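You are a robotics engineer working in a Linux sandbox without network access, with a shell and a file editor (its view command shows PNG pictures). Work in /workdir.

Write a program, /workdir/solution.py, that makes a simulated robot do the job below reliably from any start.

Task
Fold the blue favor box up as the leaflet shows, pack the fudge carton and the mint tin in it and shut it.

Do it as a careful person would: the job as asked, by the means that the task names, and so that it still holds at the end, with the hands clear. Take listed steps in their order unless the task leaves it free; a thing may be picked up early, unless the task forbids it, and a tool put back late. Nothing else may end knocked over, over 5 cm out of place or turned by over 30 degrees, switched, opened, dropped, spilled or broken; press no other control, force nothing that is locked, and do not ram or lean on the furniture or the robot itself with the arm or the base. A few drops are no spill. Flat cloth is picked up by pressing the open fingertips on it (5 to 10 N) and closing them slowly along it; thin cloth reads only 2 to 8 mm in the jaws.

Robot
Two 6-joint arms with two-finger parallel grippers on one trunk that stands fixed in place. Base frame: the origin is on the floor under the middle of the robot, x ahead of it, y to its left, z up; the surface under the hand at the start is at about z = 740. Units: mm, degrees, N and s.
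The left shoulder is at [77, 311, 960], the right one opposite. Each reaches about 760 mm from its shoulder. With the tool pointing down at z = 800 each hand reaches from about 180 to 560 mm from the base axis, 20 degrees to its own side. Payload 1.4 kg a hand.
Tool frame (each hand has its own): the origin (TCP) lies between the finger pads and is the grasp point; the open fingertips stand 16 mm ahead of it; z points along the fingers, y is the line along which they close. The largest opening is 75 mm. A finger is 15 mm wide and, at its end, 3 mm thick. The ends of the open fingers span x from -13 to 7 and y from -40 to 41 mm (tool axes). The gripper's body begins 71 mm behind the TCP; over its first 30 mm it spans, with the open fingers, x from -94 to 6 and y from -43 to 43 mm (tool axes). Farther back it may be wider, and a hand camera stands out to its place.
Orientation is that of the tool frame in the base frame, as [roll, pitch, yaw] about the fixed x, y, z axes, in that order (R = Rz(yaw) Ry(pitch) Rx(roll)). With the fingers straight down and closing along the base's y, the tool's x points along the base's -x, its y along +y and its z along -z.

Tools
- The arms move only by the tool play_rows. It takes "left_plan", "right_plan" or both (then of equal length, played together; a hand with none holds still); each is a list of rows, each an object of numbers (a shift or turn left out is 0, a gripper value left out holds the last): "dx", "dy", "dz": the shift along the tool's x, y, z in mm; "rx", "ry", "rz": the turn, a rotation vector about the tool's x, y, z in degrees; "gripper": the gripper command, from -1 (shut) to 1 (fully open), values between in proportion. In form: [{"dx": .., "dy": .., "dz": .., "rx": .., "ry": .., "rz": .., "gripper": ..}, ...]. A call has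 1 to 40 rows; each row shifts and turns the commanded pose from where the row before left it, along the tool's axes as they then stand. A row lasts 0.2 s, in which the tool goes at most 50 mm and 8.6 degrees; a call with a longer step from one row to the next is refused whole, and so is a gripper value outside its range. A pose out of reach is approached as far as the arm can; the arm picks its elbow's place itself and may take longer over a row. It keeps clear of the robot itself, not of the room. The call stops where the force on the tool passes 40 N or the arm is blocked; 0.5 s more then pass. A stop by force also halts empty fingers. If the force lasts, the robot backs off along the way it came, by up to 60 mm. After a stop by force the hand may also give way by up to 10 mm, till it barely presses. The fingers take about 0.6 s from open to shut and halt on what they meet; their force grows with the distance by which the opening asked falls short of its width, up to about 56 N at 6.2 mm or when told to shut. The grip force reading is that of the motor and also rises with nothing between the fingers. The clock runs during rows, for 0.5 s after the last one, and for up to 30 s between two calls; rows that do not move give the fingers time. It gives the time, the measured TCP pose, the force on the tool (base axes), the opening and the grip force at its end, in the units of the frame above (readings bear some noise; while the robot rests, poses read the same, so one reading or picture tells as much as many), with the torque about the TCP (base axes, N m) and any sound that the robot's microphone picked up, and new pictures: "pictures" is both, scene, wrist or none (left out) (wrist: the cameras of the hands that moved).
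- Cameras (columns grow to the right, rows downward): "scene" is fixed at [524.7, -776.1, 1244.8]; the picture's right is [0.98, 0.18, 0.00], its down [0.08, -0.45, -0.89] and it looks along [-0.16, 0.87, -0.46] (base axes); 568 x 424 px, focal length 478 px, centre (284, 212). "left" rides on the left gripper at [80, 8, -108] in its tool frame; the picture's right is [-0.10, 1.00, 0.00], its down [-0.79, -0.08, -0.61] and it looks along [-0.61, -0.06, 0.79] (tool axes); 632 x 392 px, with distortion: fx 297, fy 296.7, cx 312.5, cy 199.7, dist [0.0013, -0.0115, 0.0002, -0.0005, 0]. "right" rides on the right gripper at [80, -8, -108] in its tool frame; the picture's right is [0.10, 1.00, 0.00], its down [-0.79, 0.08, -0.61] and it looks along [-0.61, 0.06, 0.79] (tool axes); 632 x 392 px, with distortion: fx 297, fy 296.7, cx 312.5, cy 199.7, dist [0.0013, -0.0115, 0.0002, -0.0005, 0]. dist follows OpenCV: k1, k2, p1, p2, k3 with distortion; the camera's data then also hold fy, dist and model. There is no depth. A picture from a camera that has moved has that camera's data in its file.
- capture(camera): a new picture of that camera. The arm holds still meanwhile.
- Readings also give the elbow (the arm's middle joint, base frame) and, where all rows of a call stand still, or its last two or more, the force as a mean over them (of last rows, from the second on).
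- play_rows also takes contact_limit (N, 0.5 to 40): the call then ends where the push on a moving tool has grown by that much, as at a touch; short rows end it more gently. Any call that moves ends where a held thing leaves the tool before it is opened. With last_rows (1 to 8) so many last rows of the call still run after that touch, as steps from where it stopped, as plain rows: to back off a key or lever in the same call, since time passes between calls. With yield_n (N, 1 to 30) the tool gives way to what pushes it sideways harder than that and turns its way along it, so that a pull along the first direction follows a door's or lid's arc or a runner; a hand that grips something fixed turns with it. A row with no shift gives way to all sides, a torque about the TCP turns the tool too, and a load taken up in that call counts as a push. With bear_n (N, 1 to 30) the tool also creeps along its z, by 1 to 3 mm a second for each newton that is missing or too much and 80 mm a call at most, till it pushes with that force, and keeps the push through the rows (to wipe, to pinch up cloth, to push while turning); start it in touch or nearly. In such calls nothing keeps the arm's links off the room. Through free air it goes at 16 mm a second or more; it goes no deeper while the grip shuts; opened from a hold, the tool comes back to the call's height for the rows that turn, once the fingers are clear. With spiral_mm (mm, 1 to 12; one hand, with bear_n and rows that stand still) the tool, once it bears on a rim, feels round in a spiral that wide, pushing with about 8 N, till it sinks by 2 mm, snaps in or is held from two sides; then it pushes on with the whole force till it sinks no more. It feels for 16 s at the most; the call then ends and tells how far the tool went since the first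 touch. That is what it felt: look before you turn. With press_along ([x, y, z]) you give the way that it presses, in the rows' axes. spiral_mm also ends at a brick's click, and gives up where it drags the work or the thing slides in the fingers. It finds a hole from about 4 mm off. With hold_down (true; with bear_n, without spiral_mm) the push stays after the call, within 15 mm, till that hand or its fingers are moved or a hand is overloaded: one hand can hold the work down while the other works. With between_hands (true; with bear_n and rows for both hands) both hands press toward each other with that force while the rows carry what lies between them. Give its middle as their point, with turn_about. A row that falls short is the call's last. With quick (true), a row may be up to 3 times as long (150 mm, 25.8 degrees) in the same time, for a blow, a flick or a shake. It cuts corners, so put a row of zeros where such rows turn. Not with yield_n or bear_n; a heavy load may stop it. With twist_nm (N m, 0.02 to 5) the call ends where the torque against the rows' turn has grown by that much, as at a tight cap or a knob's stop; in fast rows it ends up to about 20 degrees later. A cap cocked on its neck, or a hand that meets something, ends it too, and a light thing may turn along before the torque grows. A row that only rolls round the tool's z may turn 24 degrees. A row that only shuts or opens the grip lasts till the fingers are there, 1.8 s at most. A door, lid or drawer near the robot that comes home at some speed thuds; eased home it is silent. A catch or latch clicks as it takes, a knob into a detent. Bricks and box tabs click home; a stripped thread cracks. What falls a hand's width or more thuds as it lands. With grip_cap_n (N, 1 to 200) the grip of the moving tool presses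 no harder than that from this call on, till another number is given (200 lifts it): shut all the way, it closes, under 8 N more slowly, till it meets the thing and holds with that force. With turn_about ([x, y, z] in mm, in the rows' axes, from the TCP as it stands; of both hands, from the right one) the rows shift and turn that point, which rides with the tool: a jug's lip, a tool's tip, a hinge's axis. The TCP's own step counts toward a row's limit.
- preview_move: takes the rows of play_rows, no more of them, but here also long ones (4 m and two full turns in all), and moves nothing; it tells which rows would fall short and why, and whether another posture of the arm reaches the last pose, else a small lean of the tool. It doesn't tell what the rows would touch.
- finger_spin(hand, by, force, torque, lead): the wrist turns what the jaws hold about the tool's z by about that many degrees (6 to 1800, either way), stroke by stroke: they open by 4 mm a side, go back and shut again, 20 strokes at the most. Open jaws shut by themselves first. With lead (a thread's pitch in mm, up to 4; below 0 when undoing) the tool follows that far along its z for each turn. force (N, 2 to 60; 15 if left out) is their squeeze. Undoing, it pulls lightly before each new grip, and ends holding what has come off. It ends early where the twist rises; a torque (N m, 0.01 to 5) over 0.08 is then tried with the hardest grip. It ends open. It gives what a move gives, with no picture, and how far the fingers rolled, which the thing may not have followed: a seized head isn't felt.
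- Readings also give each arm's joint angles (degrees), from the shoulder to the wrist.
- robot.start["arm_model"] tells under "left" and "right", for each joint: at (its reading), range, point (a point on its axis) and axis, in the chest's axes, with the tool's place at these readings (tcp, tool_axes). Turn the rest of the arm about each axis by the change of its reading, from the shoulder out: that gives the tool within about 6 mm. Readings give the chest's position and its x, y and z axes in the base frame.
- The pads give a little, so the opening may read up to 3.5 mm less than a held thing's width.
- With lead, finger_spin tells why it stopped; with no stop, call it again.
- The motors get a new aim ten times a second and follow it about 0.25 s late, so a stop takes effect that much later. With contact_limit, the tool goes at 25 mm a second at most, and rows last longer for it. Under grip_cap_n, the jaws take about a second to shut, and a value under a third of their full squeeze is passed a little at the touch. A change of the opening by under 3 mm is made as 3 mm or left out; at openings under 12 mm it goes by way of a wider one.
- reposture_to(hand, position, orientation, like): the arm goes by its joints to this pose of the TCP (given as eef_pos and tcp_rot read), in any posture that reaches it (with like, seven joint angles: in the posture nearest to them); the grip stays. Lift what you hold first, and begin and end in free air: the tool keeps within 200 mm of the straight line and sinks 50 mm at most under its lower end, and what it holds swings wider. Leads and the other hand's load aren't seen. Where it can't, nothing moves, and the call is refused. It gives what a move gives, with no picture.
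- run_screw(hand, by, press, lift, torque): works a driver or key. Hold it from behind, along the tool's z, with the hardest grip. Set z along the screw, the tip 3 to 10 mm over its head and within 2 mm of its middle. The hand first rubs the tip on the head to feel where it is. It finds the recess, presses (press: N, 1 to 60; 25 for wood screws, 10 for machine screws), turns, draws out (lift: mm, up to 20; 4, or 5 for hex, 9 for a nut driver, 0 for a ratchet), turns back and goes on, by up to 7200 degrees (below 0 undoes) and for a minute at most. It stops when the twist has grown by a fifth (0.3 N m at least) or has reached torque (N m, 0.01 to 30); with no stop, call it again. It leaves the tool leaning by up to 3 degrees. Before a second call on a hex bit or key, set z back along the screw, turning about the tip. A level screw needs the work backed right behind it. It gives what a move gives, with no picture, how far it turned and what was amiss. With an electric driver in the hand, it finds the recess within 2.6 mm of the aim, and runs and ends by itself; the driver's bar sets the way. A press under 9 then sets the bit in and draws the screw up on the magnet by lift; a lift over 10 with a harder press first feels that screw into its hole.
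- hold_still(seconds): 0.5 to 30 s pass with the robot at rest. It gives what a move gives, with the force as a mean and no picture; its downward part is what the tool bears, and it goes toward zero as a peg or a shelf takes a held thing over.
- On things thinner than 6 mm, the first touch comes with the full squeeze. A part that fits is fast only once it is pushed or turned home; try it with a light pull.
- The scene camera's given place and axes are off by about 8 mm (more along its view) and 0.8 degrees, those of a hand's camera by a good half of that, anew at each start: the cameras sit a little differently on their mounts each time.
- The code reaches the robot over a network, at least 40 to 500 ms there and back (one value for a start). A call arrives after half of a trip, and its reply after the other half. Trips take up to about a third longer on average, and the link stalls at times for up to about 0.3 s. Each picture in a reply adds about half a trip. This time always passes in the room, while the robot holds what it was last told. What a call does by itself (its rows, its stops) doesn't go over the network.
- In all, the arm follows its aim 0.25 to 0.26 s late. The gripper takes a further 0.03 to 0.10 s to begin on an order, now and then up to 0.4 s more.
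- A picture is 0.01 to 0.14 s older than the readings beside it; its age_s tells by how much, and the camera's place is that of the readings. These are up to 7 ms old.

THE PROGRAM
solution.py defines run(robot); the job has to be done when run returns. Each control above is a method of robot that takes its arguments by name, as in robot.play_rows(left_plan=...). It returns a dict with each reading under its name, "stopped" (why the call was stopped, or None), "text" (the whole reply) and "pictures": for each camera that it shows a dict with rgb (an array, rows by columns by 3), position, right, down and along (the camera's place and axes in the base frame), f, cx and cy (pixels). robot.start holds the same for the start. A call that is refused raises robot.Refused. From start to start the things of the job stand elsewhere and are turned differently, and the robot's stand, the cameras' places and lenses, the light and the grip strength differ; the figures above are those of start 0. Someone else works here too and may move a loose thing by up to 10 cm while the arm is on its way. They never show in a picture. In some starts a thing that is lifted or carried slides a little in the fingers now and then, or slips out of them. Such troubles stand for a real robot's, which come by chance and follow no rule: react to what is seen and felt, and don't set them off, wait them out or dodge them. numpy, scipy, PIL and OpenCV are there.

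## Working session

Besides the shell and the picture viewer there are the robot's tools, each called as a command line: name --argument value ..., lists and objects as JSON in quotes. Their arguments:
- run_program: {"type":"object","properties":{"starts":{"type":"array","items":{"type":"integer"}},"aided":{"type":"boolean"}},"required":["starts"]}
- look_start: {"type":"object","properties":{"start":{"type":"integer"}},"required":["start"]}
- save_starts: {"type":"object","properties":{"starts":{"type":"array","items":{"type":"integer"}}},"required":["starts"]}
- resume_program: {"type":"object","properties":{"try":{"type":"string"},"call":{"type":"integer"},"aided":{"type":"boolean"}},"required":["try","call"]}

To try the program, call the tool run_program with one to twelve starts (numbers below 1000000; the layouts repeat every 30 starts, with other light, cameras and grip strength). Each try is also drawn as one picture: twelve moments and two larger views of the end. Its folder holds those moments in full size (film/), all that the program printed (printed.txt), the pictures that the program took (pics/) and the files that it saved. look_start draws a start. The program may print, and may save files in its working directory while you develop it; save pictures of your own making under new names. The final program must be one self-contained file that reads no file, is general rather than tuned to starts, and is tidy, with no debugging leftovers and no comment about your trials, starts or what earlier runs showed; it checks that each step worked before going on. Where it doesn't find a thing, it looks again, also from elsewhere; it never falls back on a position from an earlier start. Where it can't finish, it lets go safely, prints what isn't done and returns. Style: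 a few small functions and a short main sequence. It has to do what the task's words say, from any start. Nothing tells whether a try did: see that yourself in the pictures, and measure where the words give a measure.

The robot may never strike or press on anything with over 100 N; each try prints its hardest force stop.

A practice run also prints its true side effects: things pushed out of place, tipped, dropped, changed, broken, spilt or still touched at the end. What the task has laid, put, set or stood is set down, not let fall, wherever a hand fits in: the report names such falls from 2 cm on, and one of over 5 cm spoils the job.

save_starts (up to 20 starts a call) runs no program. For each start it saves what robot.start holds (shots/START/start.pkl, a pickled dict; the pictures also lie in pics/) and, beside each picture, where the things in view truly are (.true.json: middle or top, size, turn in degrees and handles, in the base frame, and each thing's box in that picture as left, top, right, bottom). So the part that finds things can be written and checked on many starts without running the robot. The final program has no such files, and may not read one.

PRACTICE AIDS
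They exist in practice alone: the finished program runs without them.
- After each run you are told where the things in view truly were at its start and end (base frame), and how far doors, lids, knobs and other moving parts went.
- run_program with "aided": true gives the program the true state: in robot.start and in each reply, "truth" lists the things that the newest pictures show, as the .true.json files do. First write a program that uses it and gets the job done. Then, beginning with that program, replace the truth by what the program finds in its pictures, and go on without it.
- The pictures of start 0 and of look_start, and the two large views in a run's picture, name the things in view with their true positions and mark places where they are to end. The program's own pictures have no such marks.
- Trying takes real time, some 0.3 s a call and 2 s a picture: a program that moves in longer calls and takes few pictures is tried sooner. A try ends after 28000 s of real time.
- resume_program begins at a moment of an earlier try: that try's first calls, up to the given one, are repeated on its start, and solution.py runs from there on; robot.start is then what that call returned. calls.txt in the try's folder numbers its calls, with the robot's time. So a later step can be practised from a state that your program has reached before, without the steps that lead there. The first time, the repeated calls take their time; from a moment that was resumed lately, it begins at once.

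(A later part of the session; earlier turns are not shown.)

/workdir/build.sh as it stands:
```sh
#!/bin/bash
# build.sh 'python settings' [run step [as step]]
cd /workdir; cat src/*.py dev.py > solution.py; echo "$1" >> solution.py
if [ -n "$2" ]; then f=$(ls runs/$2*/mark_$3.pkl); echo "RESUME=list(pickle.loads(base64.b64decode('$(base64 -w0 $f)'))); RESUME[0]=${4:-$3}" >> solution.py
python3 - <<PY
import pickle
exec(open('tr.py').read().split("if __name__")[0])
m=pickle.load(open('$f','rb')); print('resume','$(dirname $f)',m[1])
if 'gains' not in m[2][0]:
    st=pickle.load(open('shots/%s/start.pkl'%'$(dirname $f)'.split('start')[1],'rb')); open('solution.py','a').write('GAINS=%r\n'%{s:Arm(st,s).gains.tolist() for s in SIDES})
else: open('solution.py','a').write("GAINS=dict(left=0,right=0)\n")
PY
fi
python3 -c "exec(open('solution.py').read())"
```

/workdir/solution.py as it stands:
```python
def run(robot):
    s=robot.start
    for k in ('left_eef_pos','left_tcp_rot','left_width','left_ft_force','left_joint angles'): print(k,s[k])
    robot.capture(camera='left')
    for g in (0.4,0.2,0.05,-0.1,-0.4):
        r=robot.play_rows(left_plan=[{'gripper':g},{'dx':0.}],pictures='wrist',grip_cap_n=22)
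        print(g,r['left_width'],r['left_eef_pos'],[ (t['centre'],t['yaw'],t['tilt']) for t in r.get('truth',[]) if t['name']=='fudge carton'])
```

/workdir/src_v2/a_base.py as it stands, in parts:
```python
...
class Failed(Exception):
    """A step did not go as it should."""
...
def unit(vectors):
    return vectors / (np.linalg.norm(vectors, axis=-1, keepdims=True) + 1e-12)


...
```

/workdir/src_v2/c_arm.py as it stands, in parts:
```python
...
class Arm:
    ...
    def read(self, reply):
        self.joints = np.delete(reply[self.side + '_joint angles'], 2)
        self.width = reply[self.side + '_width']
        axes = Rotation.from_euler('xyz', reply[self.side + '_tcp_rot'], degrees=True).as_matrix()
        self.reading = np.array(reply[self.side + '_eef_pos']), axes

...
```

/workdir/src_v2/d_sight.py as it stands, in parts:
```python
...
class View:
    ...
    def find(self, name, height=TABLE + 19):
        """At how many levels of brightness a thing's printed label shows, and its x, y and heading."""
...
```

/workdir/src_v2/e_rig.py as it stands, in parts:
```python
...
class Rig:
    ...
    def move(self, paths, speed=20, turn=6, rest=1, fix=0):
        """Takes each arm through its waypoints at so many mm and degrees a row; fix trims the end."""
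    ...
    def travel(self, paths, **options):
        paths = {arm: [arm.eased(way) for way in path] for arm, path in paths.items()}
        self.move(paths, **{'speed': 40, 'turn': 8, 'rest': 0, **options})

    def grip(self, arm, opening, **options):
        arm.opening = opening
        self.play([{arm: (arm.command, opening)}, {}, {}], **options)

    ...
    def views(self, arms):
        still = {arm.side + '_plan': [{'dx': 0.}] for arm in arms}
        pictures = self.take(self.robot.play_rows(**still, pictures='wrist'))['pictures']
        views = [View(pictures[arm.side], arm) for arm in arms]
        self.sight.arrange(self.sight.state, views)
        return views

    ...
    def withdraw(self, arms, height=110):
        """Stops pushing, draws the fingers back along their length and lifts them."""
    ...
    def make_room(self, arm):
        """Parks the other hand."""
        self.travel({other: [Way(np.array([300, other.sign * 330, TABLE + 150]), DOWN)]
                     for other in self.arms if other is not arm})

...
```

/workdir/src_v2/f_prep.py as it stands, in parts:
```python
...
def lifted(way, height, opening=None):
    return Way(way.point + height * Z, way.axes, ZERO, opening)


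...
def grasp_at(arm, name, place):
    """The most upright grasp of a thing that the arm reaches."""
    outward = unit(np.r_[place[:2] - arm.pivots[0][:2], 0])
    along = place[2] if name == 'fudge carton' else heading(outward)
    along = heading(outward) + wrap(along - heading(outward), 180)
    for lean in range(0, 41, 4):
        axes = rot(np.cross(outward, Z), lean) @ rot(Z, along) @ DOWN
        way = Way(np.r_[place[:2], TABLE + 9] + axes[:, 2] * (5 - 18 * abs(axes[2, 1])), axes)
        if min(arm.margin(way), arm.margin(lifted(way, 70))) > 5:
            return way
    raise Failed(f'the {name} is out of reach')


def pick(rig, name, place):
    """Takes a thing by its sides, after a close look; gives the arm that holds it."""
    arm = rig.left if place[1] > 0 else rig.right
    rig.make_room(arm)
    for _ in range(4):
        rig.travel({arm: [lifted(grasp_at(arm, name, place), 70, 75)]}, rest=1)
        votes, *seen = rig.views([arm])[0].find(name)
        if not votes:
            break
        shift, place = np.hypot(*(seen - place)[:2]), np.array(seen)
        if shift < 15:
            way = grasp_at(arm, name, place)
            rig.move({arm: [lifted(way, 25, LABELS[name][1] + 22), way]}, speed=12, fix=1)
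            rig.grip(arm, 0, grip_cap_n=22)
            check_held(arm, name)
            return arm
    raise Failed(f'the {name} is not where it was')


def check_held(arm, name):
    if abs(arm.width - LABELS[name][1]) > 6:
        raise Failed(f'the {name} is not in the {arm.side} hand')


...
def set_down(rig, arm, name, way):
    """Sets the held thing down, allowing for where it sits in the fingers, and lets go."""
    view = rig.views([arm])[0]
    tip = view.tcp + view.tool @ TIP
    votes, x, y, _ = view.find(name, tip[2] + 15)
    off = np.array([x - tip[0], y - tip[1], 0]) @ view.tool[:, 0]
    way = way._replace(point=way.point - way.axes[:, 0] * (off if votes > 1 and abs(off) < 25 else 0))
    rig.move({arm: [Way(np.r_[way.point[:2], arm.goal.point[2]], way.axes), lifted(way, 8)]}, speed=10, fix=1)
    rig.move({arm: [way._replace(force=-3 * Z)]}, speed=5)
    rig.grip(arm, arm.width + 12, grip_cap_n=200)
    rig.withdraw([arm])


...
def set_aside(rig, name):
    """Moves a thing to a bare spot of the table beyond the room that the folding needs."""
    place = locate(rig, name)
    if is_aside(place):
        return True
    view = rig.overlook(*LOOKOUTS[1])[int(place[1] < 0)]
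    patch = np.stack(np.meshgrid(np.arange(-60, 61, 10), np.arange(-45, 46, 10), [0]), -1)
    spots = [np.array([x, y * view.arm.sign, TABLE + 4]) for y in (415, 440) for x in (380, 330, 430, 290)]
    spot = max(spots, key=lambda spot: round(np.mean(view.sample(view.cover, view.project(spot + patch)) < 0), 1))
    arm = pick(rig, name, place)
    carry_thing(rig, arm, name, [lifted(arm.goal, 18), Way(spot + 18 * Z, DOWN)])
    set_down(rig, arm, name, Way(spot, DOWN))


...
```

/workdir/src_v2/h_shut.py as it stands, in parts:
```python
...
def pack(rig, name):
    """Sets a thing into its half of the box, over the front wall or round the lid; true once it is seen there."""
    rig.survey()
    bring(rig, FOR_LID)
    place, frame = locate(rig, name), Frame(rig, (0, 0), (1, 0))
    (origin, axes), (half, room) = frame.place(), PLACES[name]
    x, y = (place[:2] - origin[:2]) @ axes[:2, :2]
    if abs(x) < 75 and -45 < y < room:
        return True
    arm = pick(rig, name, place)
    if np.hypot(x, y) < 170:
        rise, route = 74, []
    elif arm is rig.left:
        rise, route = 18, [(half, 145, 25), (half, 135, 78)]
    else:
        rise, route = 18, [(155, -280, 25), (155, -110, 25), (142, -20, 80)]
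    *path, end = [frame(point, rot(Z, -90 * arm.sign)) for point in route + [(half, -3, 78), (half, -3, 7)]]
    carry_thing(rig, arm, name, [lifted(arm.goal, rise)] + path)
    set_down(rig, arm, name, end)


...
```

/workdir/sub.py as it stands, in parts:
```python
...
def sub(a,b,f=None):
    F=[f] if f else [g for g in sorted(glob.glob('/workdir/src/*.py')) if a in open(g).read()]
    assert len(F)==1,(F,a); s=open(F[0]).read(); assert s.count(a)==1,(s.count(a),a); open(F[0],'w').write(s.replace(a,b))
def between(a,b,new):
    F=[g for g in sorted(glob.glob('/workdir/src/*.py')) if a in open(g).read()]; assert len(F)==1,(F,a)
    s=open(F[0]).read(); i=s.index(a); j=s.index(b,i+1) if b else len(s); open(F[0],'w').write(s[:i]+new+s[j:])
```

```bash
cd /workdir && cat sub.py && grep -n reposture runs/121_start200/calls.txt | tr '\n' ' ' && python3 - <<'E'
exec(open('sub.py').read())
sub('''    """The most upright grasp of a thing that the arm reaches."""''','''    """The most upright grasp of a thing that the arm reaches; the fingertips rest on the table."""''')
sub('''axes[:, 2] * (5 - 18 * abs(axes[2, 1])), axes)''','''axes[:, 2] * (8 - 18 * abs(axes[2, 1])), axes, -3 * Z)''')
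between('def pick(','def check_held(','''def draw_near(rig, arm, way):
    """Slides a thing toward the shoulder under the shut fingertips; gives its shift."""
    inward = unit((arm.pivots[0] - way.point) * [1, 1, 0])
    top = Way(np.r_[way.point[:2], TABLE + 18] - 5 * inward, way.axes, -4 * Z)
    rig.move({arm: [lifted(top, 25, 0)]}, speed=12, rest=3, fix=1)
    rig.move({arm: [top, Way(top.point + 45 * inward, top.axes, top.force + 2 * inward)]}, speed=6)
    rig.withdraw([arm], 70)
    return 45 * inward


def pick(rig, name, place):
    """Takes a thing by its sides, after a close look; gives the arm that holds it."""
    arm = rig.left if place[1] > 0 else rig.right
    rig.make_room(arm)
    for _ in range(6):
        rig.travel({arm: [lifted(grasp_at(arm, name, place), 70, 75)]}, rest=1)
        votes, *seen = rig.views([arm])[0].find(name)
        if not votes:
            break
        shift, place = np.hypot(*(seen - place)[:2]), np.array(seen)
        way = grasp_at(arm, name, place)
        if shift < 15 and abs(way.axes[2, 1]) > sin(17):  # the outer finger would pass over it
            place += draw_near(rig, arm, way)
        elif shift < 15:
            rig.move({arm: [lifted(way, 30, LABELS[name][1] + 22)]}, speed=12, fix=1)
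            rig.move({arm: [way]})
            rig.grip(arm, 0, grip_cap_n=22)
            check_held(arm, name)
            return arm
    raise Failed(f'the {name} is not where it was')


''')
sub('view.find(name, tip[2] + 15)','view.find(name, tip[2] + 18)')
sub('y * view.arm.sign, TABLE + 4])','y * view.arm.sign, TABLE + 1])')
sub('[(half, -3, 78), (half, -3, 7)]','[(half, -3, 78), (half, -3, 4)]')
E
./build.sh "VERB=3; STOP=2; TRIES=3; REPOSE={}" 122 2
```

```text
import glob
def sub(a,b,f=None):
    F=[f] if f else [g for g in sorted(glob.glob('/workdir/src/*.py')) if a in open(g).read()]
    assert len(F)==1,(F,a); s=open(F[0]).read(); assert s.count(a)==1,(s.count(a),a); open(F[0],'w').write(s.replace(a,b))
def between(a,b,new):
    F=[g for g in sorted(glob.glob('/workdir/src/*.py')) if a in open(g).read()]; assert len(F)==1,(F,a)
    s=open(F[0]).read(); i=s.index(a); j=s.index(b,i+1) if b else len(s); open(F[0],'w').write(s[:i]+new+s[j:])
25:25 55.0 s reposture_to 26:26 56.0 s reposture_to 41:41 87.4 s reposture_to 42:42 88.4 s reposture_to 57:57 120.0 s reposture_to 58:58 121.0 s reposture_to 73:73 152.4 s reposture_to 74:74 153.4 s reposture_to 89:89 185.4 s reposture_to 90:90 186.4 s reposture_to 105:105 218.3 s reposture_to 106:106 219.3 s reposture_to 127:127 255.9 s reposture_to 128:128 256.9 s reposture_to 149:149 293.8 s reposture_to 150:150 294.8 s reposture_to 176:176 342.1 s reposture_to 177:177 343.0 s reposture_to 182:182 349.5 s reposture_to 183:183 350.6 s reposture_to resume runs/122_start200 10
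```

resume_program --try "runs/121_start200" --call 26 --aided true

```text
start 200: the program ran to its end; ended at 108 s after 25 calls; force stops 0; side effects: none; picture: runs/124_start200/film.png
truly, at the start (base frame, mm): blue favor box middle [388.0, -5.0, 741.0], turned -120.0 degrees; fudge carton middle [573.0, 102.0, 749.0], turned 73.0 degrees; blue favor box inside top [389.0, -5.0, 743.0], turned -120.0 degrees; mint tin middle [283.0, -232.0, 749.0], turned 17.0 degrees; blue favor box right side middle [331.0, -102.0, 741.0], turned to -0.0 degrees (shut 90.0, open 0.0); blue favor box right front ear middle [256.0, -58.0, 741.0], turned to -0.0 degrees (shut 90.0, open 0.0); blue favor box right back ear middle [407.0, -145.0, 741.0], turned to 0.0 degrees (shut 90.0, open 0.0); blue favor box right lid wing middle [486.0, -178.0, 741.0], turned to 0.0 degrees (shut 90.0, open 0.0); blue favor box front wall middle [312.0, 39.0, 741.0], turned to -0.0 degrees (shut 90.0, open 0.0); blue favor box back wall middle [463.0, -48.0, 741.0], turned to -0.0 degrees (shut 90.0, open 0.0); blue favor box wall top middle [287.0, 54.0, 741.0], turned to -0.0 degrees (shut 90.0, open 0.0); blue favor box inner wall middle [263.0, 68.0, 741.0], turned to -0.0 degrees (shut 90.0, open 0.0); blue favor box lid middle [534.0, -89.0, 741.0], turned to -0.0 degrees (shut 90.0, open 0.0); blue favor box left side middle [444.0, 92.0, 741.0], turned to -0.0 degrees (shut 90.0, open 0.0); three-shaped numeral middle [449.0, 844.0, 748.0], turned -83.0 degrees; blue favor box lid flap middle [601.0, -128.0, 741.0], turned to 0.0 degrees (shut 90.0, open 0.0)
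truly, at the end (base frame, mm): blue favor box middle [388.0, -5.0, 741.0], turned -120.0 degrees; fudge carton middle [379.0, 418.0, 749.0], turned 180.0 degrees; blue favor box inside top [389.0, -5.0, 743.0], turned -120.0 degrees; mint tin middle [283.0, -232.0, 749.0], turned 17.0 degrees; blue favor box right back ear middle [407.0, -145.0, 741.0], turned to 0.0 degrees (shut 90.0, open 0.0); blue favor box left front ear middle [368.0, 136.0, 741.0], turned to -0.0 degrees (shut 90.0, open 0.0); blue favor box right lid wing middle [486.0, -178.0, 741.0], turned to 0.0 degrees (shut 90.0, open 0.0); blue favor box right side middle [331.0, -102.0, 741.0], turned to -0.0 degrees (shut 90.0, open 0.0); blue favor box left side middle [444.0, 92.0, 741.0], turned to -0.0 degrees (shut 90.0, open 0.0); blue favor box inner wall middle [263.0, 68.0, 741.0], turned to -0.0 degrees (shut 90.0, open 0.0); blue favor box right front ear middle [256.0, -58.0, 741.0], turned to -0.0 degrees (shut 90.0, open 0.0); blue favor box wall top middle [287.0, 54.0, 741.0], turned to -0.0 degrees (shut 90.0, open 0.0); blue favor box front wall middle [312.0, 39.0, 741.0], turned to -0.0 degrees (shut 90.0, open 0.0); blue favor box back wall middle [463.0, -48.0, 741.0], turned to -0.0 degrees (shut 90.0, open 0.0); blue favor box lid middle [534.0, -89.0, 741.0], turned to -0.0 degrees (shut 90.0, open 0.0); blue favor box lid flap middle [601.0, -128.0, 741.0], turned to 0.0 degrees (shut 90.0, open 0.0)
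truly, parts that move: blue favor box right side turns from 90 (shut) to 0 (open) degrees: -0 at the start, -0 to -0 on the way, -0 at the end; blue favor box right front ear turns from 90 (shut) to 0 (open) degrees: -0 at the start, -0 to -0 on the way, -0 at the end; blue favor box right back ear turns from 90 (shut) to 0 (open) degrees: 0 at the start, 0 to 0 on the way, 0 at the end; blue favor box right lid wing turns from 90 (shut) to 0 (open) degrees: 0 at the start, 0 to 0 on the way, 0 at the end; blue favor box front wall turns from 90 (shut) to 0 (open) degrees: -0 at the start, -0 to -0 on the way, -0 at the end; blue favor box back wall turns from 90 (shut) to 0 (open) degrees: -0 at the start, -0 to -0 on the way, -0 at the end; blue favor box wall top turns from 90 (shut) to 0 (open) degrees: -0 at the start, -0 to -0 on the way, -0 at the end; blue favor box inner wall turns from 90 (shut) to 0 (open) degrees: -0 at the start, -0 to -0 on the way, -0 at the end
```

resume_program --try "runs/121_start200" --call 58 --aided true

```text
start 200: the program ran to its end; ended at 196 s after 37 calls; force stops 0; side effects: none; picture: runs/125_start200/film.png
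truly, at the start (base frame, mm): blue favor box middle [388.0, -5.0, 741.0], turned -120.0 degrees; fudge carton middle [573.0, 102.0, 749.0], turned 73.0 degrees; blue favor box inside top [389.0, -5.0, 743.0], turned -120.0 degrees; mint tin middle [283.0, -232.0, 749.0], turned 17.0 degrees; blue favor box right side middle [331.0, -102.0, 741.0], turned to -0.0 degrees (shut 90.0, open 0.0); blue favor box right front ear middle [256.0, -58.0, 741.0], turned to -0.0 degrees (shut 90.0, open 0.0); blue favor box right back ear middle [407.0, -145.0, 741.0], turned to 0.0 degrees (shut 90.0, open 0.0); blue favor box right lid wing middle [486.0, -178.0, 741.0], turned to 0.0 degrees (shut 90.0, open 0.0); blue favor box front wall middle [312.0, 39.0, 741.0], turned to -0.0 degrees (shut 90.0, open 0.0); blue favor box back wall middle [463.0, -48.0, 741.0], turned to -0.0 degrees (shut 90.0, open 0.0); blue favor box wall top middle [287.0, 54.0, 741.0], turned to -0.0 degrees (shut 90.0, open 0.0); blue favor box inner wall middle [263.0, 68.0, 741.0], turned to -0.0 degrees (shut 90.0, open 0.0); blue favor box lid middle [534.0, -89.0, 741.0], turned to -0.0 degrees (shut 90.0, open 0.0); blue favor box left side middle [444.0, 92.0, 741.0], turned to -0.0 degrees (shut 90.0, open 0.0); three-shaped numeral middle [449.0, 844.0, 748.0], turned -83.0 degrees; blue favor box lid flap middle [601.0, -128.0, 741.0], turned to 0.0 degrees (shut 90.0, open 0.0)
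truly, at the end (base frame, mm): blue favor box middle [388.0, -5.0, 741.0], turned -120.0 degrees; fudge carton middle [382.0, 416.0, 749.0], turned 179.0 degrees; blue favor box inside top [389.0, -5.0, 743.0], turned -120.0 degrees; mint tin middle [283.0, -232.0, 749.0], turned 17.0 degrees; blue favor box right back ear middle [407.0, -145.0, 741.0], turned to 0.0 degrees (shut 90.0, open 0.0); blue favor box left front ear middle [368.0, 136.0, 741.0], turned to -0.0 degrees (shut 90.0, open 0.0); blue favor box right lid wing middle [486.0, -178.0, 741.0], turned to 0.0 degrees (shut 90.0, open 0.0); blue favor box right side middle [331.0, -102.0, 741.0], turned to -0.0 degrees (shut 90.0, open 0.0); blue favor box left side middle [444.0, 92.0, 741.0], turned to -0.0 degrees (shut 90.0, open 0.0); blue favor box inner wall middle [263.0, 68.0, 741.0], turned to -0.0 degrees (shut 90.0, open 0.0); blue favor box right front ear middle [256.0, -58.0, 741.0], turned to -0.0 degrees (shut 90.0, open 0.0); blue favor box wall top middle [287.0, 54.0, 741.0], turned to -0.0 degrees (shut 90.0, open 0.0); blue favor box front wall middle [312.0, 39.0, 741.0], turned to -0.0 degrees (shut 90.0, open 0.0); blue favor box back wall middle [463.0, -48.0, 741.0], turned to -0.0 degrees (shut 90.0, open 0.0); blue favor box lid middle [534.0, -89.0, 741.0], turned to -0.0 degrees (shut 90.0, open 0.0); blue favor box lid flap middle [601.0, -128.0, 741.0], turned to 0.0 degrees (shut 90.0, open 0.0)
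truly, parts that move: blue favor box right side turns from 90 (shut) to 0 (open) degrees: -0 at the start, -0 to -0 on the way, -0 at the end; blue favor box right front ear turns from 90 (shut) to 0 (open) degrees: -0 at the start, -0 to -0 on the way, -0 at the end; blue favor box right back ear turns from 90 (shut) to 0 (open) degrees: 0 at the start, 0 to 0 on the way, 0 at the end; blue favor box right lid wing turns from 90 (shut) to 0 (open) degrees: 0 at the start, 0 to 0 on the way, 0 at the end; blue favor box front wall turns from 90 (shut) to 0 (open) degrees: -0 at the start, -0 to -0 on the way, -0 at the end; blue favor box back wall turns from 90 (shut) to 0 (open) degrees: -0 at the start, -0 to -0 on the way, -0 at the end; blue favor box wall top turns from 90 (shut) to 0 (open) degrees: -0 at the start, -0 to -0 on the way, -0 at the end; blue favor box inner wall turns from 90 (shut) to 0 (open) degrees: -0 at the start, -0 to -0 on the way, -0 at the end
```

resume_program --try "runs/121_start200" --call 90 --aided true

```text
start 200: the program ran to its end; ended at 274 s after 43 calls; force stops 0; side effects: none; picture: runs/126_start200/film.png
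truly, at the start (base frame, mm): blue favor box middle [388.0, -5.0, 741.0], turned -120.0 degrees; fudge carton middle [573.0, 102.0, 749.0], turned 73.0 degrees; blue favor box inside top [389.0, -5.0, 743.0], turned -120.0 degrees; mint tin middle [283.0, -232.0, 749.0], turned 17.0 degrees; blue favor box right side middle [331.0, -102.0, 741.0], turned to -0.0 degrees (shut 90.0, open 0.0); blue favor box right front ear middle [256.0, -58.0, 741.0], turned to -0.0 degrees (shut 90.0, open 0.0); blue favor box right back ear middle [407.0, -145.0, 741.0], turned to 0.0 degrees (shut 90.0, open 0.0); blue favor box right lid wing middle [486.0, -178.0, 741.0], turned to 0.0 degrees (shut 90.0, open 0.0); blue favor box front wall middle [312.0, 39.0, 741.0], turned to -0.0 degrees (shut 90.0, open 0.0); blue favor box back wall middle [463.0, -48.0, 741.0], turned to -0.0 degrees (shut 90.0, open 0.0); blue favor box wall top middle [287.0, 54.0, 741.0], turned to -0.0 degrees (shut 90.0, open 0.0); blue favor box inner wall middle [263.0, 68.0, 741.0], turned to -0.0 degrees (shut 90.0, open 0.0); blue favor box lid middle [534.0, -89.0, 741.0], turned to -0.0 degrees (shut 90.0, open 0.0); blue favor box left side middle [444.0, 92.0, 741.0], turned to -0.0 degrees (shut 90.0, open 0.0); three-shaped numeral middle [449.0, 844.0, 748.0], turned -83.0 degrees; blue favor box lid flap middle [601.0, -128.0, 741.0], turned to 0.0 degrees (shut 90.0, open 0.0)
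truly, at the end (base frame, mm): blue favor box middle [388.0, -5.0, 741.0], turned -120.0 degrees; fudge carton middle [384.0, 417.0, 749.0], turned 180.0 degrees; blue favor box inside top [389.0, -5.0, 743.0], turned -120.0 degrees; mint tin middle [283.0, -232.0, 749.0], turned 17.0 degrees; blue favor box right back ear middle [407.0, -145.0, 741.0], turned to 0.0 degrees (shut 90.0, open 0.0); blue favor box left front ear middle [368.0, 136.0, 741.0], turned to -0.0 degrees (shut 90.0, open 0.0); blue favor box right lid wing middle [486.0, -178.0, 741.0], turned to 0.0 degrees (shut 90.0, open 0.0); blue favor box right side middle [331.0, -102.0, 741.0], turned to -0.0 degrees (shut 90.0, open 0.0); blue favor box left side middle [444.0, 92.0, 741.0], turned to -0.0 degrees (shut 90.0, open 0.0); blue favor box inner wall middle [263.0, 68.0, 741.0], turned to -0.0 degrees (shut 90.0, open 0.0); blue favor box right front ear middle [256.0, -58.0, 741.0], turned to -0.0 degrees (shut 90.0, open 0.0); blue favor box wall top middle [287.0, 54.0, 741.0], turned to -0.0 degrees (shut 90.0, open 0.0); blue favor box front wall middle [312.0, 39.0, 741.0], turned to -0.0 degrees (shut 90.0, open 0.0); blue favor box back wall middle [463.0, -48.0, 741.0], turned to -0.0 degrees (shut 90.0, open 0.0); blue favor box lid middle [534.0, -89.0, 741.0], turned to -0.0 degrees (shut 90.0, open 0.0); blue favor box lid flap middle [601.0, -128.0, 741.0], turned to 0.0 degrees (shut 90.0, open 0.0)
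truly, parts that move: blue favor box right side turns from 90 (shut) to 0 (open) degrees: -0 at the start, -0 to -0 on the way, -0 at the end; blue favor box right front ear turns from 90 (shut) to 0 (open) degrees: -0 at the start, -0 to -0 on the way, -0 at the end; blue favor box right back ear turns from 90 (shut) to 0 (open) degrees: 0 at the start, 0 to 0 on the way, 0 at the end; blue favor box right lid wing turns from 90 (shut) to 0 (open) degrees: 0 at the start, 0 to 0 on the way, 0 at the end; blue favor box front wall turns from 90 (shut) to 0 (open) degrees: -0 at the start, -0 to -0 on the way, -0 at the end; blue favor box back wall turns from 90 (shut) to 0 (open) degrees: -0 at the start, -0 to -0 on the way, -0 at the end; blue favor box wall top turns from 90 (shut) to 0 (open) degrees: -0 at the start, -0 to -0 on the way, -0 at the end; blue favor box inner wall turns from 90 (shut) to 0 (open) degrees: -0 at the start, -0 to -0 on the way, -0 at the end
```

```bash
cd /workdir && for r in 124 125 126; do echo "--- $r"; cat runs/${r}_start200/log.txt | sed -E 's/\.( +|\])/\1/g; s/\[ +/[/g; s/  +/ /g' | grep -v -E "overlook|make_room" | cut -c1-160; done
```

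```text
--- 124
== 2 set the fudge carton aside call 12 t 58
 #14 find fudge carton l 12 [596 96 75] err [0 1] z 1 off 
 18 pick:5 l[593 94 807] d[-3 -2 -9] w74 F[-6 3 0] 
 #19 find fudge carton l 15 [599 92 75] err [3 -3] z 1 off 
 21 pick:14 l[599 91 774] d[-0 -0 -2] w57 F[-1 2 -2] 
 22 pick:15 l[591 96 743] d[-8 4 -3] w57 F[3 -3 8] 
 24 carry_thing:2 l[596 94 756] d[-3 2 -8] w38 F[1 0 -4] 
 25 carry_thing:2 l[382 419 759] d[2 4 0] w38 F[6 1 -2] 
 #26 find fudge carton l 0 [0 0 0] err [-382 -421] z 2 off [383 -417]
 28 set_down:7 l[377 417 748] d[-3 2 -1] w38 F[-1 1 2] 
 29 set_down:8 l[378 416 745] d[-2 1 4] w38 F[-1 1 9] 
 31 set_down:10 l[382 416 849] d[2 1 -1] w50 F[-1 2 -3] 
 #35 find fudge carton l 11 [378 418 180] err [-2 0] z 1 off 
END call 35 t 107.4 pics 6
--- 125
== 2 set the fudge carton aside call 12 t 123
 #14 find fudge carton l 12 [649 82 74] err [-1 1] z 1 off 
 18 pick:5 l[645 82 806] d[-4 -0 -14] w75 F[-11 5 0] 
 #19 find fudge carton l 16 [651 78 75] err [1 -3] z 1 off 
 21 draw_near:4 l[660 73 792] d[4 -3 9] w0 F[3 -1 -3] 
 22 draw_near:5 l[604 99 754] d[-9 7 -4] w0 F[8 -3 1] 
 23 draw_near:6 l[596 102 816] d[5 2 6] w0 F[0 1 -3] 
 24 pick:5 l[611 90 812] d[2 -4 -4] w75 F[-8 3 -2] 
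 #25 find fudge carton l 15 [611 98 75] err [2 -2] z 1 off 
 27 draw_near:4 l[613 97 779] d[-3 2 -4] w0 F[11 -5 -2] 
 28 draw_near:5 l[565 115 754] d[-9 3 -4] w0 F[8 -3 2] 
 29 draw_near:6 l[558 117 811] d[0 -0 1] w0 F[0 1 -3] 
 30 pick:5 l[570 113 813] d[1 -0 -1] w75 F[-10 3 -0] 
 #31 find fudge carton l 14 [573 115 75] err [2 -0] z 1 off 
 33 pick:14 l[571 115 769] d[-3 1 -5] w58 F[-7 2 0] 
 34 pick:15 l[567 118 738] d[-7 3 -5] w58 F[-3 1 7] 
 36 carry_thing:2 l[570 116 751] d[-4 2 -11] w37 F[-0 -1 -4] 
 37 carry_thing:2 l[383 420 757] d[3 5 -2] w37 F[6 1 -2] 
 #38 find fudge carton l 0 [0 0 0] err [-386 -422] z -1 off [386 -416]
 40 set_down:7 l[378 416 749] d[-2 1 -0] w37 F[-1 1 2] 
 41 set_down:8 l[379 414 740] d[-1 -1 -1] w37 F[1 1 6] 
 43 set_down:10 l[382 414 848] d[2 -1 -2] w48 F[-1 1 -3] 
 #47 find fudge carton l 8 [381 417 180] err [-1 1] z 1 off 
END call 47 t 196.1 pics 8
--- 126
== 2 set the fudge carton aside call 12 t 188
 #14 find fudge carton l 12 [690 70 75] err [-3 2] z 1 off 
 18 pick:5 l[685 71 805] d[-3 1 -16] w74 F[-12 6 -0] 
 #19 find fudge carton l 13 [695 64 75] err [2 -4] z 1 off 
 21 draw_near:4 l[699 64 785] d[1 1 2] w0 F[-0 0 -4] 
 22 draw_near:5 l[651 84 755] d[-5 5 -3] w0 F[9 -4 1] 
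 23 draw_near:6 l[633 88 824] d[8 -2 14] w0 F[3 -0 -3] 
 24 pick:5 l[656 80 820] d[3 -0 1] w75 F[-12 4 0] 
 #25 find fudge carton l 15 [655 82 76] err [1 -3] z 1 off 
 27 draw_near:4 l[660 80 781] d[0 0 -2] w0 F[-9 5 1] 
 28 draw_near:5 l[610 100 754] d[-8 4 -4] w0 F[8 -3 1] 
 29 draw_near:6 l[601 102 818] d[6 -1 8] w0 F[2 0 -3] 
 30 pick:5 l[614 94 816] d[1 -3 -1] w75 F[-11 5 -1] 
 #31 find fudge carton l 16 [616 98 76] err [1 -2] z 1 off 
 33 draw_near:4 l[625 94 784] d[4 -1 1] w0 F[6 -4 -2] 
 34 draw_near:5 l[573 112 754] d[-6 1 -4] w0 F[8 -3 2] 
 35 draw_near:6 l[568 116 815] d[5 -1 5] w0 F[4 -0 -2] 
 36 pick:5 l[578 112 816] d[3 -0 2] w75 F[-10 4 -0] 
 #37 find fudge carton l 14 [577 114 77] err [3 -2] z 1 off 
 39 pick:14 l[575 115 766] d[-3 1 -8] w58 F[8 -4 -2] 
 40 pick:15 l[571 117 739] d[-7 3 -4] w58 F[1 -1 6] 
 42 carry_thing:2 l[577 113 756] d[-0 -0 -6] w37 F[1 -0 -3] 
 43 carry_thing:2 l[378 417 752] d[-2 2 -7] w37 F[4 1 -4] 
 #44 find fudge carton l 0 [0 0 0] err [-380 -419] z -1 off [380 -414]
 46 set_down:7 l[381 415 751] d[1 0 2] w37 F[-6 -1 1] 
 47 set_down:8 l[381 415 740] d[1 -0 -1] w37 F[-2 1 5] 
 49 set_down:10 l[382 414 848] d[2 -1 -2] w49 F[0 1 -3] 
 #53 find fudge carton l 11 [382 418 180] err [-2 1] z 1 off 
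END call 53 t 273.5 pics 9
```

```bash
cd /workdir && grep -h "find .* off \[" runs/120*/log.txt runs/117*/log.txt | awk '{print $3,$4,($6>1?"seen":"no")}' | sort | uniq -c; python3 - <<'E'
exec(open('sub.py').read())
sub('''            rig.move({arm: [lifted(way, 30, LABELS[name][1] + 22)]}, speed=12, fix=1)
            rig.move({arm: [way]})
''','''            rig.move({arm: [lifted(way, 30, LABELS[name][1] + 25)]}, speed=12, fix=1)
            rig.move({arm: [lifted(way, 2), way]})
''')
E
./build.sh "VERB=2; WATCH=('pick','set_down','carry_thing','draw_near')"; grep -h "find mint tin\|TROUBLE" runs/120_start49/log.txt | cut -c1-200 | tail -12
```

```text
     16 fudge carton no
     14 fudge carton seen
     26 mint tin no
      1 mint tin seen
  #36 find mint tin r 9 [ 504. -178.   90.] err [-6.  2.] z 1 off 
  #41 find mint tin r 9 [ 506. -178.   90.] err [-4.  2.] z 1 off 
  #47 find mint tin r 0 [0 0 0] err [-385.  416.] z 0 off [383. 416.]
  #56 find mint tin r 8 [ 376. -414.   90.] err [-7. -1.] z 1 off 
  TROUBLE #148 the panel slipped off the finger ['step:1308', 'fold_side:1021', 'crease:1012', 'nip:968', 'lift:962']
  #549 find mint tin r 9 [ 375. -414.   90.] err [-8. -1.] z 1 off 
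  #552 find mint tin r 10 [ 376. -413.  180.] err [-6.  0.] z 1 off 
  TROUBLE #555 the mint tin is not in the right hand ['pack:1208', 'pick:786', 'check_held:793']
  #567 find mint tin r 11 [ 380. -508.   90.] err [-8. -2.] z 1 off 
  #570 find mint tin r 11 [ 383. -508.  153.] err [-5. -1.] z 1 off 
  #579 find mint tin r 0 [0 0 0] err [-329.  -38.] z -1 off [-15. 325.]
  #588 find mint tin l 24 [320.  36. 153.] err [-6. -0.] z -2 off 
```

run_program --starts '[200,49,209,229]' --aided true

```text
start 200: the program ran to its end; ended at 1536 s after 703 calls; force stops 0; side effects: none; picture: runs/127_start200/film.png
truly, at the start (base frame, mm): blue favor box middle [388.0, -5.0, 741.0], turned -120.0 degrees; fudge carton middle [573.0, 102.0, 749.0], turned 73.0 degrees; blue favor box inside top [389.0, -5.0, 743.0], turned -120.0 degrees; mint tin middle [283.0, -232.0, 749.0], turned 17.0 degrees; blue favor box right side middle [331.0, -102.0, 741.0], turned to -0.0 degrees (shut 90.0, open 0.0); blue favor box right front ear middle [256.0, -58.0, 741.0], turned to -0.0 degrees (shut 90.0, open 0.0); blue favor box right back ear middle [407.0, -145.0, 741.0], turned to 0.0 degrees (shut 90.0, open 0.0); blue favor box right lid wing middle [486.0, -178.0, 741.0], turned to 0.0 degrees (shut 90.0, open 0.0); blue favor box front wall middle [312.0, 39.0, 741.0], turned to -0.0 degrees (shut 90.0, open 0.0); blue favor box back wall middle [463.0, -48.0, 741.0], turned to -0.0 degrees (shut 90.0, open 0.0); blue favor box wall top middle [287.0, 54.0, 741.0], turned to -0.0 degrees (shut 90.0, open 0.0); blue favor box inner wall middle [263.0, 68.0, 741.0], turned to -0.0 degrees (shut 90.0, open 0.0); blue favor box lid middle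 [534.0, -89.0, 741.0], turned to -0.0 degrees (shut 90.0, open 0.0); blue favor box left side middle [444.0, 92.0, 741.0], turned to -0.0 degrees (shut 90.0, open 0.0); three-shaped numeral middle [449.0, 844.0, 748.0], turned -83.0 degrees; blue favor box lid flap middle [601.0, -128.0, 741.0], turned to 0.0 degrees (shut 90.0, open 0.0)
truly, at the end (base frame, mm): blue favor box middle [359.0, 45.0, 741.0], turned -171.0 degrees; fudge carton middle [263.0, 425.0, 749.0], turned 176.0 degrees; blue favor box inside top [360.0, 44.0, 743.0], turned -171.0 degrees; mint tin middle [335.0, -412.0, 749.0], turned 0.0 degrees; blue favor box lid flap middle [393.0, -155.0, 849.0], turned to 52.0 degrees (shut 90.0, open 0.0); blue favor box right lid wing middle [303.0, -112.0, 816.0], turned to 92.5 degrees (shut 90.0, open 0.0); blue favor box lid middle [384.0, -106.0, 798.0], turned to 0.4 degrees (shut 90.0, open 0.0); blue favor box wall top middle [350.0, 103.0, 793.0], turned to 86.4 degrees (shut 90.0, open 0.0); blue favor box front wall middle [349.0, 106.0, 767.0], turned to 89.4 degrees (shut 90.0, open 0.0); blue favor box inner wall middle [350.0, 99.0, 768.0], turned to 92.8 degrees (shut 90.0, open 0.0); blue favor box left lid wing middle [464.0, -85.0, 816.0], turned to 90.5 degrees (shut 90.0, open 0.0); blue favor box back wall middle [373.0, -37.0, 755.0], turned to 31.6 degrees (shut 90.0, open 0.0); blue favor box right back ear middle [312.0, -22.0, 767.0], turned to 88.3 degrees (shut 90.0, open 0.0); blue favor box left side middle [444.0, 59.0, 767.0], turned to 91.0 degrees (shut 90.0, open 0.0); blue favor box right side middle [274.0, 31.0, 767.0], turned to 90.4 degrees (shut 90.0, open 0.0); blue favor box left back ear middle [426.0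, -4.0, 767.0], turned to 87.1 degrees (shut 90.0, open 0.0)
truly, parts that move: blue favor box right side turns from 90 (shut) to 0 (open) degrees: -0 at the start, -0 to 154.2 on the way, 90.4 at the end; blue favor box right front ear turns from 90 (shut) to 0 (open) degrees: -0 at the start, -55.8 to 149.5 on the way, 89.6 at the end; blue favor box right back ear turns from 90 (shut) to 0 (open) degrees: 0 at the start, -55.8 to 148.9 on the way, 88.3 at the end; blue favor box right lid wing turns from 90 (shut) to 0 (open) degrees: 0 at the start, 0 to 155.7 on the way, 92.5 at the end; blue favor box front wall turns from 90 (shut) to 0 (open) degrees: -0 at the start, -0 to 90.5 on the way, 89.4 at the end; blue favor box back wall turns from 90 (shut) to 0 (open) degrees: -0 at the start, -4.5 to 67.3 on the way, 31.6 at the end; blue favor box wall top turns from 90 (shut) to 0 (open) degrees: -0 at the start, -0 to 98.2 on the way, 86.4 at the end; blue favor box inner wall turns from 90 (shut) to 0 (open) degrees: -0 at the start, -0.8 to 109.6 on the way, 92.8 at the end
Trouble while trying to pack the fudge carton: the fudge carton is not where it was
Trouble while trying to pack the fudge carton: the fudge carton is not to be seen
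Trouble while trying to pack the fudge carton: the fudge carton is not to be seen
Trouble while trying to pack the fudge carton: the fudge carton is not to be seen
Trouble while trying to pack the fudge carton: the fudge carton is not to be seen
Trouble while trying to pack the fudge carton: the fudge carton is not to be seen
Trouble while trying to pack the fudge carton: the fudge carton is not to be seen
Trouble while trying to pack the fudge carton: the fudge carton is not to be seen
Trouble while trying to pack the fudge carton: the fudge carton is not to be seen
Not done: pack the fudge carton; pack the mint tin; fold the back wall, lid, lid flap

start 49: the program ran to its end; ended at 1542 s after 606 calls; force stops 0; side effects: none; picture: runs/127_start49/film.png
truly, at the start (base frame, mm): blue favor box middle [423.0, 166.0, 741.0], turned -88.0 degrees; fudge carton middle [405.0, 365.0, 749.0], turned -106.0 degrees; blue favor box inside top [425.0, 167.0, 743.0], turned -88.0 degrees; mint tin middle [509.0, -180.0, 749.0], turned -142.0 degrees; blue favor box left front ear middle [332.0, 276.0, 741.0], turned to -0.0 degrees (shut 90.0, open 0.0); blue favor box wall top middle [307.0, 163.0, 741.0], turned to -0.0 degrees (shut 90.0, open 0.0); blue favor box front wall middle [336.0, 164.0, 741.0], turned to -0.0 degrees (shut 90.0, open 0.0); blue favor box inner wall middle [279.0, 162.0, 741.0], turned to -0.0 degrees (shut 90.0, open 0.0); blue favor box left side middle [420.0, 279.0, 741.0], turned to -0.0 degrees (shut 90.0, open 0.0); blue favor box right front ear middle [339.0, 52.0, 741.0], turned to -0.0 degrees (shut 90.0, open 0.0); blue favor box left back ear middle [506.0, 281.0, 741.0], turned to 0.0 degrees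 (shut 90.0, open 0.0); blue favor box back wall middle [510.0, 169.0, 741.0], turned to -0.0 degrees (shut 90.0, open 0.0); blue favor box right side middle [427.0, 54.0, 741.0], turned to -0.0 degrees (shut 90.0, open 0.0); blue favor box right back ear middle [514.0, 57.0, 741.0], turned to 0.0 degrees (shut 90.0, open 0.0); blue favor box left lid wing middle [592.0, 273.0, 741.0], turned to 0.0 degrees (shut 90.0, open 0.0); blue favor box lid middle [592.0, 172.0, 741.0], turned to -0.0 degrees (shut 90.0, open 0.0)
truly, at the end (base frame, mm): blue favor box middle [366.0, 52.0, 741.0], turned -173.0 degrees; blue favor box wall top middle [359.0, 110.0, 793.0], turned to 86.3 degrees (shut 90.0, open 0.0); blue favor box front wall middle [359.0, 113.0, 767.0], turned to 89.5 degrees (shut 90.0, open 0.0); blue favor box inner wall middle [360.0, 106.0, 768.0], turned to 93.1 degrees (shut 90.0, open 0.0); blue favor box lid flap middle [360.0, 102.0, 768.0], turned to 85.7 degrees (shut 90.0, open 0.0); blue favor box lid middle [367.0, 45.0, 791.0], turned to 93.9 degrees (shut 90.0, open 0.0); blue favor box left side middle [452.0, 62.0, 767.0], turned to 90.1 degrees (shut 90.0, open 0.0); blue favor box right side middle [281.0, 41.0, 767.0], turned to 90.4 degrees (shut 90.0, open 0.0); blue favor box back wall middle [374.0, -10.0, 767.0], turned to 87.6 degrees (shut 90.0, open 0.0)
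truly, parts that move: blue favor box left front ear turns from 90 (shut) to 0 (open) degrees: -0 at the start, -35.8 to 149.5 on the way, 89.6 at the end; blue favor box wall top turns from 90 (shut) to 0 (open) degrees: -0 at the start, -0 to 98.4 on the way, 86.3 at the end; blue favor box front wall turns from 90 (shut) to 0 (open) degrees: -0 at the start, -0.4 to 90.5 on the way, 89.5 at the end; blue favor box inner wall turns from 90 (shut) to 0 (open) degrees: -0 at the start, -1.3 to 111.7 on the way, 93.1 at the end; blue favor box left side turns from 90 (shut) to 0 (open) degrees: -0 at the start, -0 to 148.7 on the way, 90.1 at the end; blue favor box right front ear turns from 90 (shut) to 0 (open) degrees: -0 at the start, -37.6 to 151.2 on the way, 89.6 at the end; blue favor box left back ear turns from 90 (shut) to 0 (open) degrees: 0 at the start, -35.7 to 142.9 on the way, 89.5 at the end; blue favor box back wall turns from 90 (shut) to 0 (open) degrees: -0 at the start, -6.3 to 90.5 on the way, 87.6 at the end
The box is folded, packed and shut.

start 209: the program ran to its end; ended at 1873 s after 715 calls; force stops 0; side effects: none; picture: runs/127_start209/film.png
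truly, at the start (base frame, mm): blue favor box middle [418.0, 151.0, 741.0], turned -99.0 degrees; fudge carton middle [553.0, 345.0, 749.0], turned 145.0 degrees; blue favor box inside top [420.0, 150.0, 743.0], turned -99.0 degrees; mint tin middle [524.0, -52.0, 749.0], turned -172.0 degrees; blue favor box left front ear middle [349.0, 275.0, 741.0], turned to -0.0 degrees (shut 90.0, open 0.0); blue favor box left side middle [435.0, 262.0, 741.0], turned to -0.0 degrees (shut 90.0, open 0.0); blue favor box inner wall middle [275.0, 172.0, 741.0], turned to -0.0 degrees (shut 90.0, open 0.0)
truly, at the end (base frame, mm): blue favor box middle [359.0, 51.0, 741.0], turned -172.0 degrees; blue favor box wall top middle [351.0, 109.0, 793.0], turned to 89.2 degrees (shut 90.0, open 0.0); blue favor box front wall middle [350.0, 112.0, 767.0], turned to 89.4 degrees (shut 90.0, open 0.0); blue favor box lid flap middle [352.0, 101.0, 771.0], turned to 86.9 degrees (shut 90.0, open 0.0); blue favor box inner wall middle [351.0, 105.0, 767.0], turned to 90.0 degrees (shut 90.0, open 0.0); blue favor box back wall middle [368.0, -11.0, 767.0], turned to 87.6 degrees (shut 90.0, open 0.0); blue favor box lid middle [360.0, 44.0, 792.0], turned to 92.8 degrees (shut 90.0, open 0.0); blue favor box right back ear middle [309.0, -15.0, 767.0], turned to 89.4 degrees (shut 90.0, open 0.0); blue favor box left side middle [444.0, 63.0, 767.0], turned to 91.1 degrees (shut 90.0, open 0.0); blue favor box right lid wing middle [280.0, 35.0, 774.0], turned to 95.7 degrees (shut 90.0, open 0.0); blue favor box right side middle [273.0, 39.0, 767.0], turned to 89.4 degrees (shut 90.0, open 0.0)
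truly, parts that move: blue favor box left front ear turns from 90 (shut) to 0 (open) degrees: -0 at the start, -63.4 to 151.1 on the way, 89.6 at the end; blue favor box left side turns from 90 (shut) to 0 (open) degrees: -0 at the start, -0 to 157 on the way, 91.1 at the end; blue favor box inner wall turns from 90 (shut) to 0 (open) degrees: -0 at the start, -1.6 to 101.7 on the way, 90 at the end; blue favor box front wall turns from 90 (shut) to 0 (open) degrees: -0 at the start, -0.1 to 90.5 on the way, 89.4 at the end; blue favor box wall top turns from 90 (shut) to 0 (open) degrees: -0 at the start, -0 to 98.7 on the way, 89.2 at the end; blue favor box right side turns from 90 (shut) to 0 (open) degrees: -0 at the start, -0 to 157.6 on the way, 89.4 at the end; blue favor box right front ear turns from 90 (shut) to 0 (open) degrees: -0 at the start, -63.8 to 149.2 on the way, 89.6 at the end; blue favor box back wall turns from 90 (shut) to 0 (open) degrees: -0 at the start, -2 to 90.5 on the way, 87.6 at the end
Trouble while trying to fold the left side: the panel slipped off the finger
Trouble while trying to fold the right side: the panel slipped off the finger
Trouble while trying to fold the front wall, wall top, inner wall: the panel slipped off the finger
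Trouble while trying to fold the right lid wing: the panel slipped off the finger
Trouble while trying to fold the lid flap: the panel slipped off the finger
The box is folded, packed and shut.

start 229: the program ran to its end; ended at 1431 s after 672 calls; force stops 0; side effects: none; picture: runs/127_start229/film.png
truly, at the start (base frame, mm): blue favor box middle [423.0, 166.0, 741.0], turned -88.0 degrees; fudge carton middle [405.0, 365.0, 749.0], turned -106.0 degrees; blue favor box inside top [425.0, 167.0, 743.0], turned -88.0 degrees; mint tin middle [509.0, -180.0, 749.0], turned -142.0 degrees; blue favor box left front ear middle [332.0, 276.0, 741.0], turned to -0.0 degrees (shut 90.0, open 0.0); blue favor box wall top middle [307.0, 163.0, 741.0], turned to -0.0 degrees (shut 90.0, open 0.0); blue favor box inner wall middle [279.0, 162.0, 741.0], turned to -0.0 degrees (shut 90.0, open 0.0); blue favor box front wall middle [336.0, 164.0, 741.0], turned to -0.0 degrees (shut 90.0, open 0.0); blue favor box left side middle [420.0, 279.0, 741.0], turned to -0.0 degrees (shut 90.0, open 0.0); blue favor box left back ear middle [506.0, 281.0, 741.0], turned to 0.0 degrees (shut 90.0, open 0.0); blue favor box right front ear middle [339.0, 52.0, 741.0], turned to -0.0 degrees (shut 90.0, open 0.0); blue favor box back wall middle [510.0, 169.0, 741.0], turned to -0.0 degrees (shut 90.0, open 0.0); blue favor box right side middle [427.0, 54.0, 741.0], turned to -0.0 degrees (shut 90.0, open 0.0); blue favor box left lid wing middle [592.0, 273.0, 741.0], turned to 0.0 degrees (shut 90.0, open 0.0); blue favor box right back ear middle [514.0, 57.0, 741.0], turned to 0.0 degrees (shut 90.0, open 0.0); blue favor box lid middle [592.0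, 172.0, 741.0], turned to -0.0 degrees (shut 90.0, open 0.0)
truly, at the end (base frame, mm): blue favor box middle [363.0, 48.0, 741.0], turned -176.0 degrees; blue favor box wall top middle [359.0, 106.0, 793.0], turned to 84.8 degrees (shut 90.0, open 0.0); blue favor box front wall middle [358.0, 110.0, 767.0], turned to 89.5 degrees (shut 90.0, open 0.0); blue favor box inner wall middle [359.0, 103.0, 768.0], turned to 94.5 degrees (shut 90.0, open 0.0); blue favor box lid flap middle [359.0, 98.0, 768.0], turned to 85.5 degrees (shut 90.0, open 0.0); blue favor box back wall middle [368.0, -14.0, 767.0], turned to 87.6 degrees (shut 90.0, open 0.0); blue favor box lid middle [364.0, 41.0, 791.0], turned to 94.1 degrees (shut 90.0, open 0.0); blue favor box left side middle [449.0, 55.0, 767.0], turned to 91.0 degrees (shut 90.0, open 0.0); blue favor box right lid wing middle [283.0, 37.0, 772.0], turned to 94.8 degrees (shut 90.0, open 0.0); blue favor box right side middle [277.0, 41.0, 767.0], turned to 90.2 degrees (shut 90.0, open 0.0)
truly, parts that move: blue favor box left front ear turns from 90 (shut) to 0 (open) degrees: -0 at the start, -35.4 to 146.4 on the way, 89.6 at the end; blue favor box wall top turns from 90 (shut) to 0 (open) degrees: -0 at the start, -0 to 98.5 on the way, 84.8 at the end; blue favor box inner wall turns from 90 (shut) to 0 (open) degrees: -0 at the start, -1.6 to 111.3 on the way, 94.5 at the end; blue favor box front wall turns from 90 (shut) to 0 (open) degrees: -0 at the start, -0.3 to 90.6 on the way, 89.5 at the end; blue favor box left side turns from 90 (shut) to 0 (open) degrees: -0 at the start, -0 to 148.5 on the way, 91 at the end; blue favor box left back ear turns from 90 (shut) to 0 (open) degrees: 0 at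 the start, -35.3 to 148.5 on the way, 89.5 at the end; blue favor box right front ear turns from 90 (shut) to 0 (open) degrees: -0 at the start, -36 to 150.5 on the way, 89.6 at the end; blue favor box back wall turns from 90 (shut) to 0 (open) degrees: -0 at the start, -4.1 to 90.5 on the way, 87.6 at the end
Trouble while trying to fold the left side: the panel slipped off the finger
Trouble while trying to fold the left side: the panel slipped off the finger
Trouble while trying to fold the left side: the box is not where it was
Trouble while trying to fold the lid flap: the panel slipped off the finger
The box is folded, packed and shut.
```

```bash
cd /workdir && cat > cl.sh <<'E'
#!/bin/bash
sed -E 's/\.( +|\])/\1/g; s/\[ +/[/g; s/  +/ /g' | cut -c1-${1:-170}
E
chmod +x cl.sh; awk '/^== 15/{p=1} p' runs/127_start200/log.txt | head -24 | ./cl.sh; ls runs/127_start200/pics | grep left.png | tail -75 | head -22 | tr '\n' ' '
```

```text
== 15 pack the fudge carton call 490 t 1171
 #492 pack lr ok 0.86 [361 42 99] err [2 -3 0] wt=71/86 iw=86/93 1s
 #496 find fudge carton l 12 [327 417 178] err [-0 1] z 1 off 
 498 pick:5 l[324 419 812] d[-2 2 1] w75 F[1 0 2] fw=89 wt=86 iw=93 bw=32 lf=52 ls=91 lfe=90 lbe=87 llw=90 rs=90 rfe=90 rbe=88 rlw=92 
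 TROUBLE #499 the fudge carton is not where it was ['pack:1221', 'pick:801']
 #507 pack lr ok 0.89 [361 43 99] err [2 -2 0] wt=71/86 iw=86/93 1s
 #517 find fudge carton r 1 [342 -417 95] err [79 -842] z 1 off 
 TROUBLE #523 the fudge carton is not to be seen ['pack:1216', 'locate:754']
 #531 pack lr ok 0.88 [361 42 99] err [2 -3 0] wt=71/86 iw=86/93 1s
 #541 find fudge carton r 1 [342 -416 95] err [79 -841] z 1 off 
 TROUBLE #547 the fudge carton is not to be seen ['pack:1216', 'locate:754']
 #555 pack lr ok 0.89 [362 43 99] err [3 -2 0] wt=71/86 iw=86/93 1s
 TROUBLE #571 the fudge carton is not to be seen ['pack:1216', 'locate:754']
 #579 pack lr ok 0.90 [361 43 99] err [2 -2 0] wt=71/86 iw=86/93 1s
 #589 find fudge carton r 2 [342 -416 95] err [79 -841] z 1 off 
 TROUBLE #595 the fudge carton is not to be seen ['pack:1216', 'locate:754']
 #603 pack lr ok 0.88 [361 43 99] err [2 -2 0] wt=71/86 iw=86/93 1s
 #613 find fudge carton r 5 [342 -417 95] err [79 -842] z 1 off 
 TROUBLE #619 the fudge carton is not to be seen ['pack:1216', 'locate:754']
 #627 pack lr ok 0.88 [362 43 99] err [3 -2 0] wt=71/86 iw=86/93 1s
 #637 find fudge carton r 2 [343 -416 95] err [80 -841] z 1 off 
 TROUBLE #643 the fudge carton is not to be seen ['pack:1216', 'locate:754']
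 #651 pack lr ok 0.88 [362 43 99] err [3 -2 0] wt=71/86 iw=86/93 1s
 TROUBLE #667 the fudge carton is not to be seen ['pack:1216', 'locate:754']
551_left.png 554_left.png 557_left.png 565_left.png 567_left.png 569_left.png 571_left.png 573_left.png 575_left.png 577_left.png 579_left.png 581_left.png 589_left.png 591_left.png 594_left.png 596_left.png 598_left.png 600_left.png 602_left.png 604_left.png 606_left.png 614_left.png 
```

```bash
cd /workdir && cat > mont.py <<'E'
import sys
from PIL import Image, ImageDraw
run,cols,sc=sys.argv[1],int(sys.argv[2]),float(sys.argv[3])
ims=[]
for n in sys.argv[4:]:
    im=Image.open(f'runs/{run}/pics/{n}.png' if '/' not in n else f'runs/{run}/{n}.png').convert('RGB'); im=im.resize((int(im.width*sc),int(im.height*sc))); ImageDraw.Draw(im).text((4,4),n,fill=(255,0,0)); ims.append(im)
W,H=max(i.width for i in ims),max(i.height for i in ims)
o=Image.new('RGB',(cols*W,-(-len(ims)//cols)*H))
for i,im in enumerate(ims): o.paste(im,((i%cols)*W,(i//cols)*H))
o.save('/tmp/m.png')
E
python3 mont.py 127_start200 3 .68 554_left 557_left 567_left 569_left 571_left 573_left 575_left 577_left 581_left
```

```text
(no output)
```

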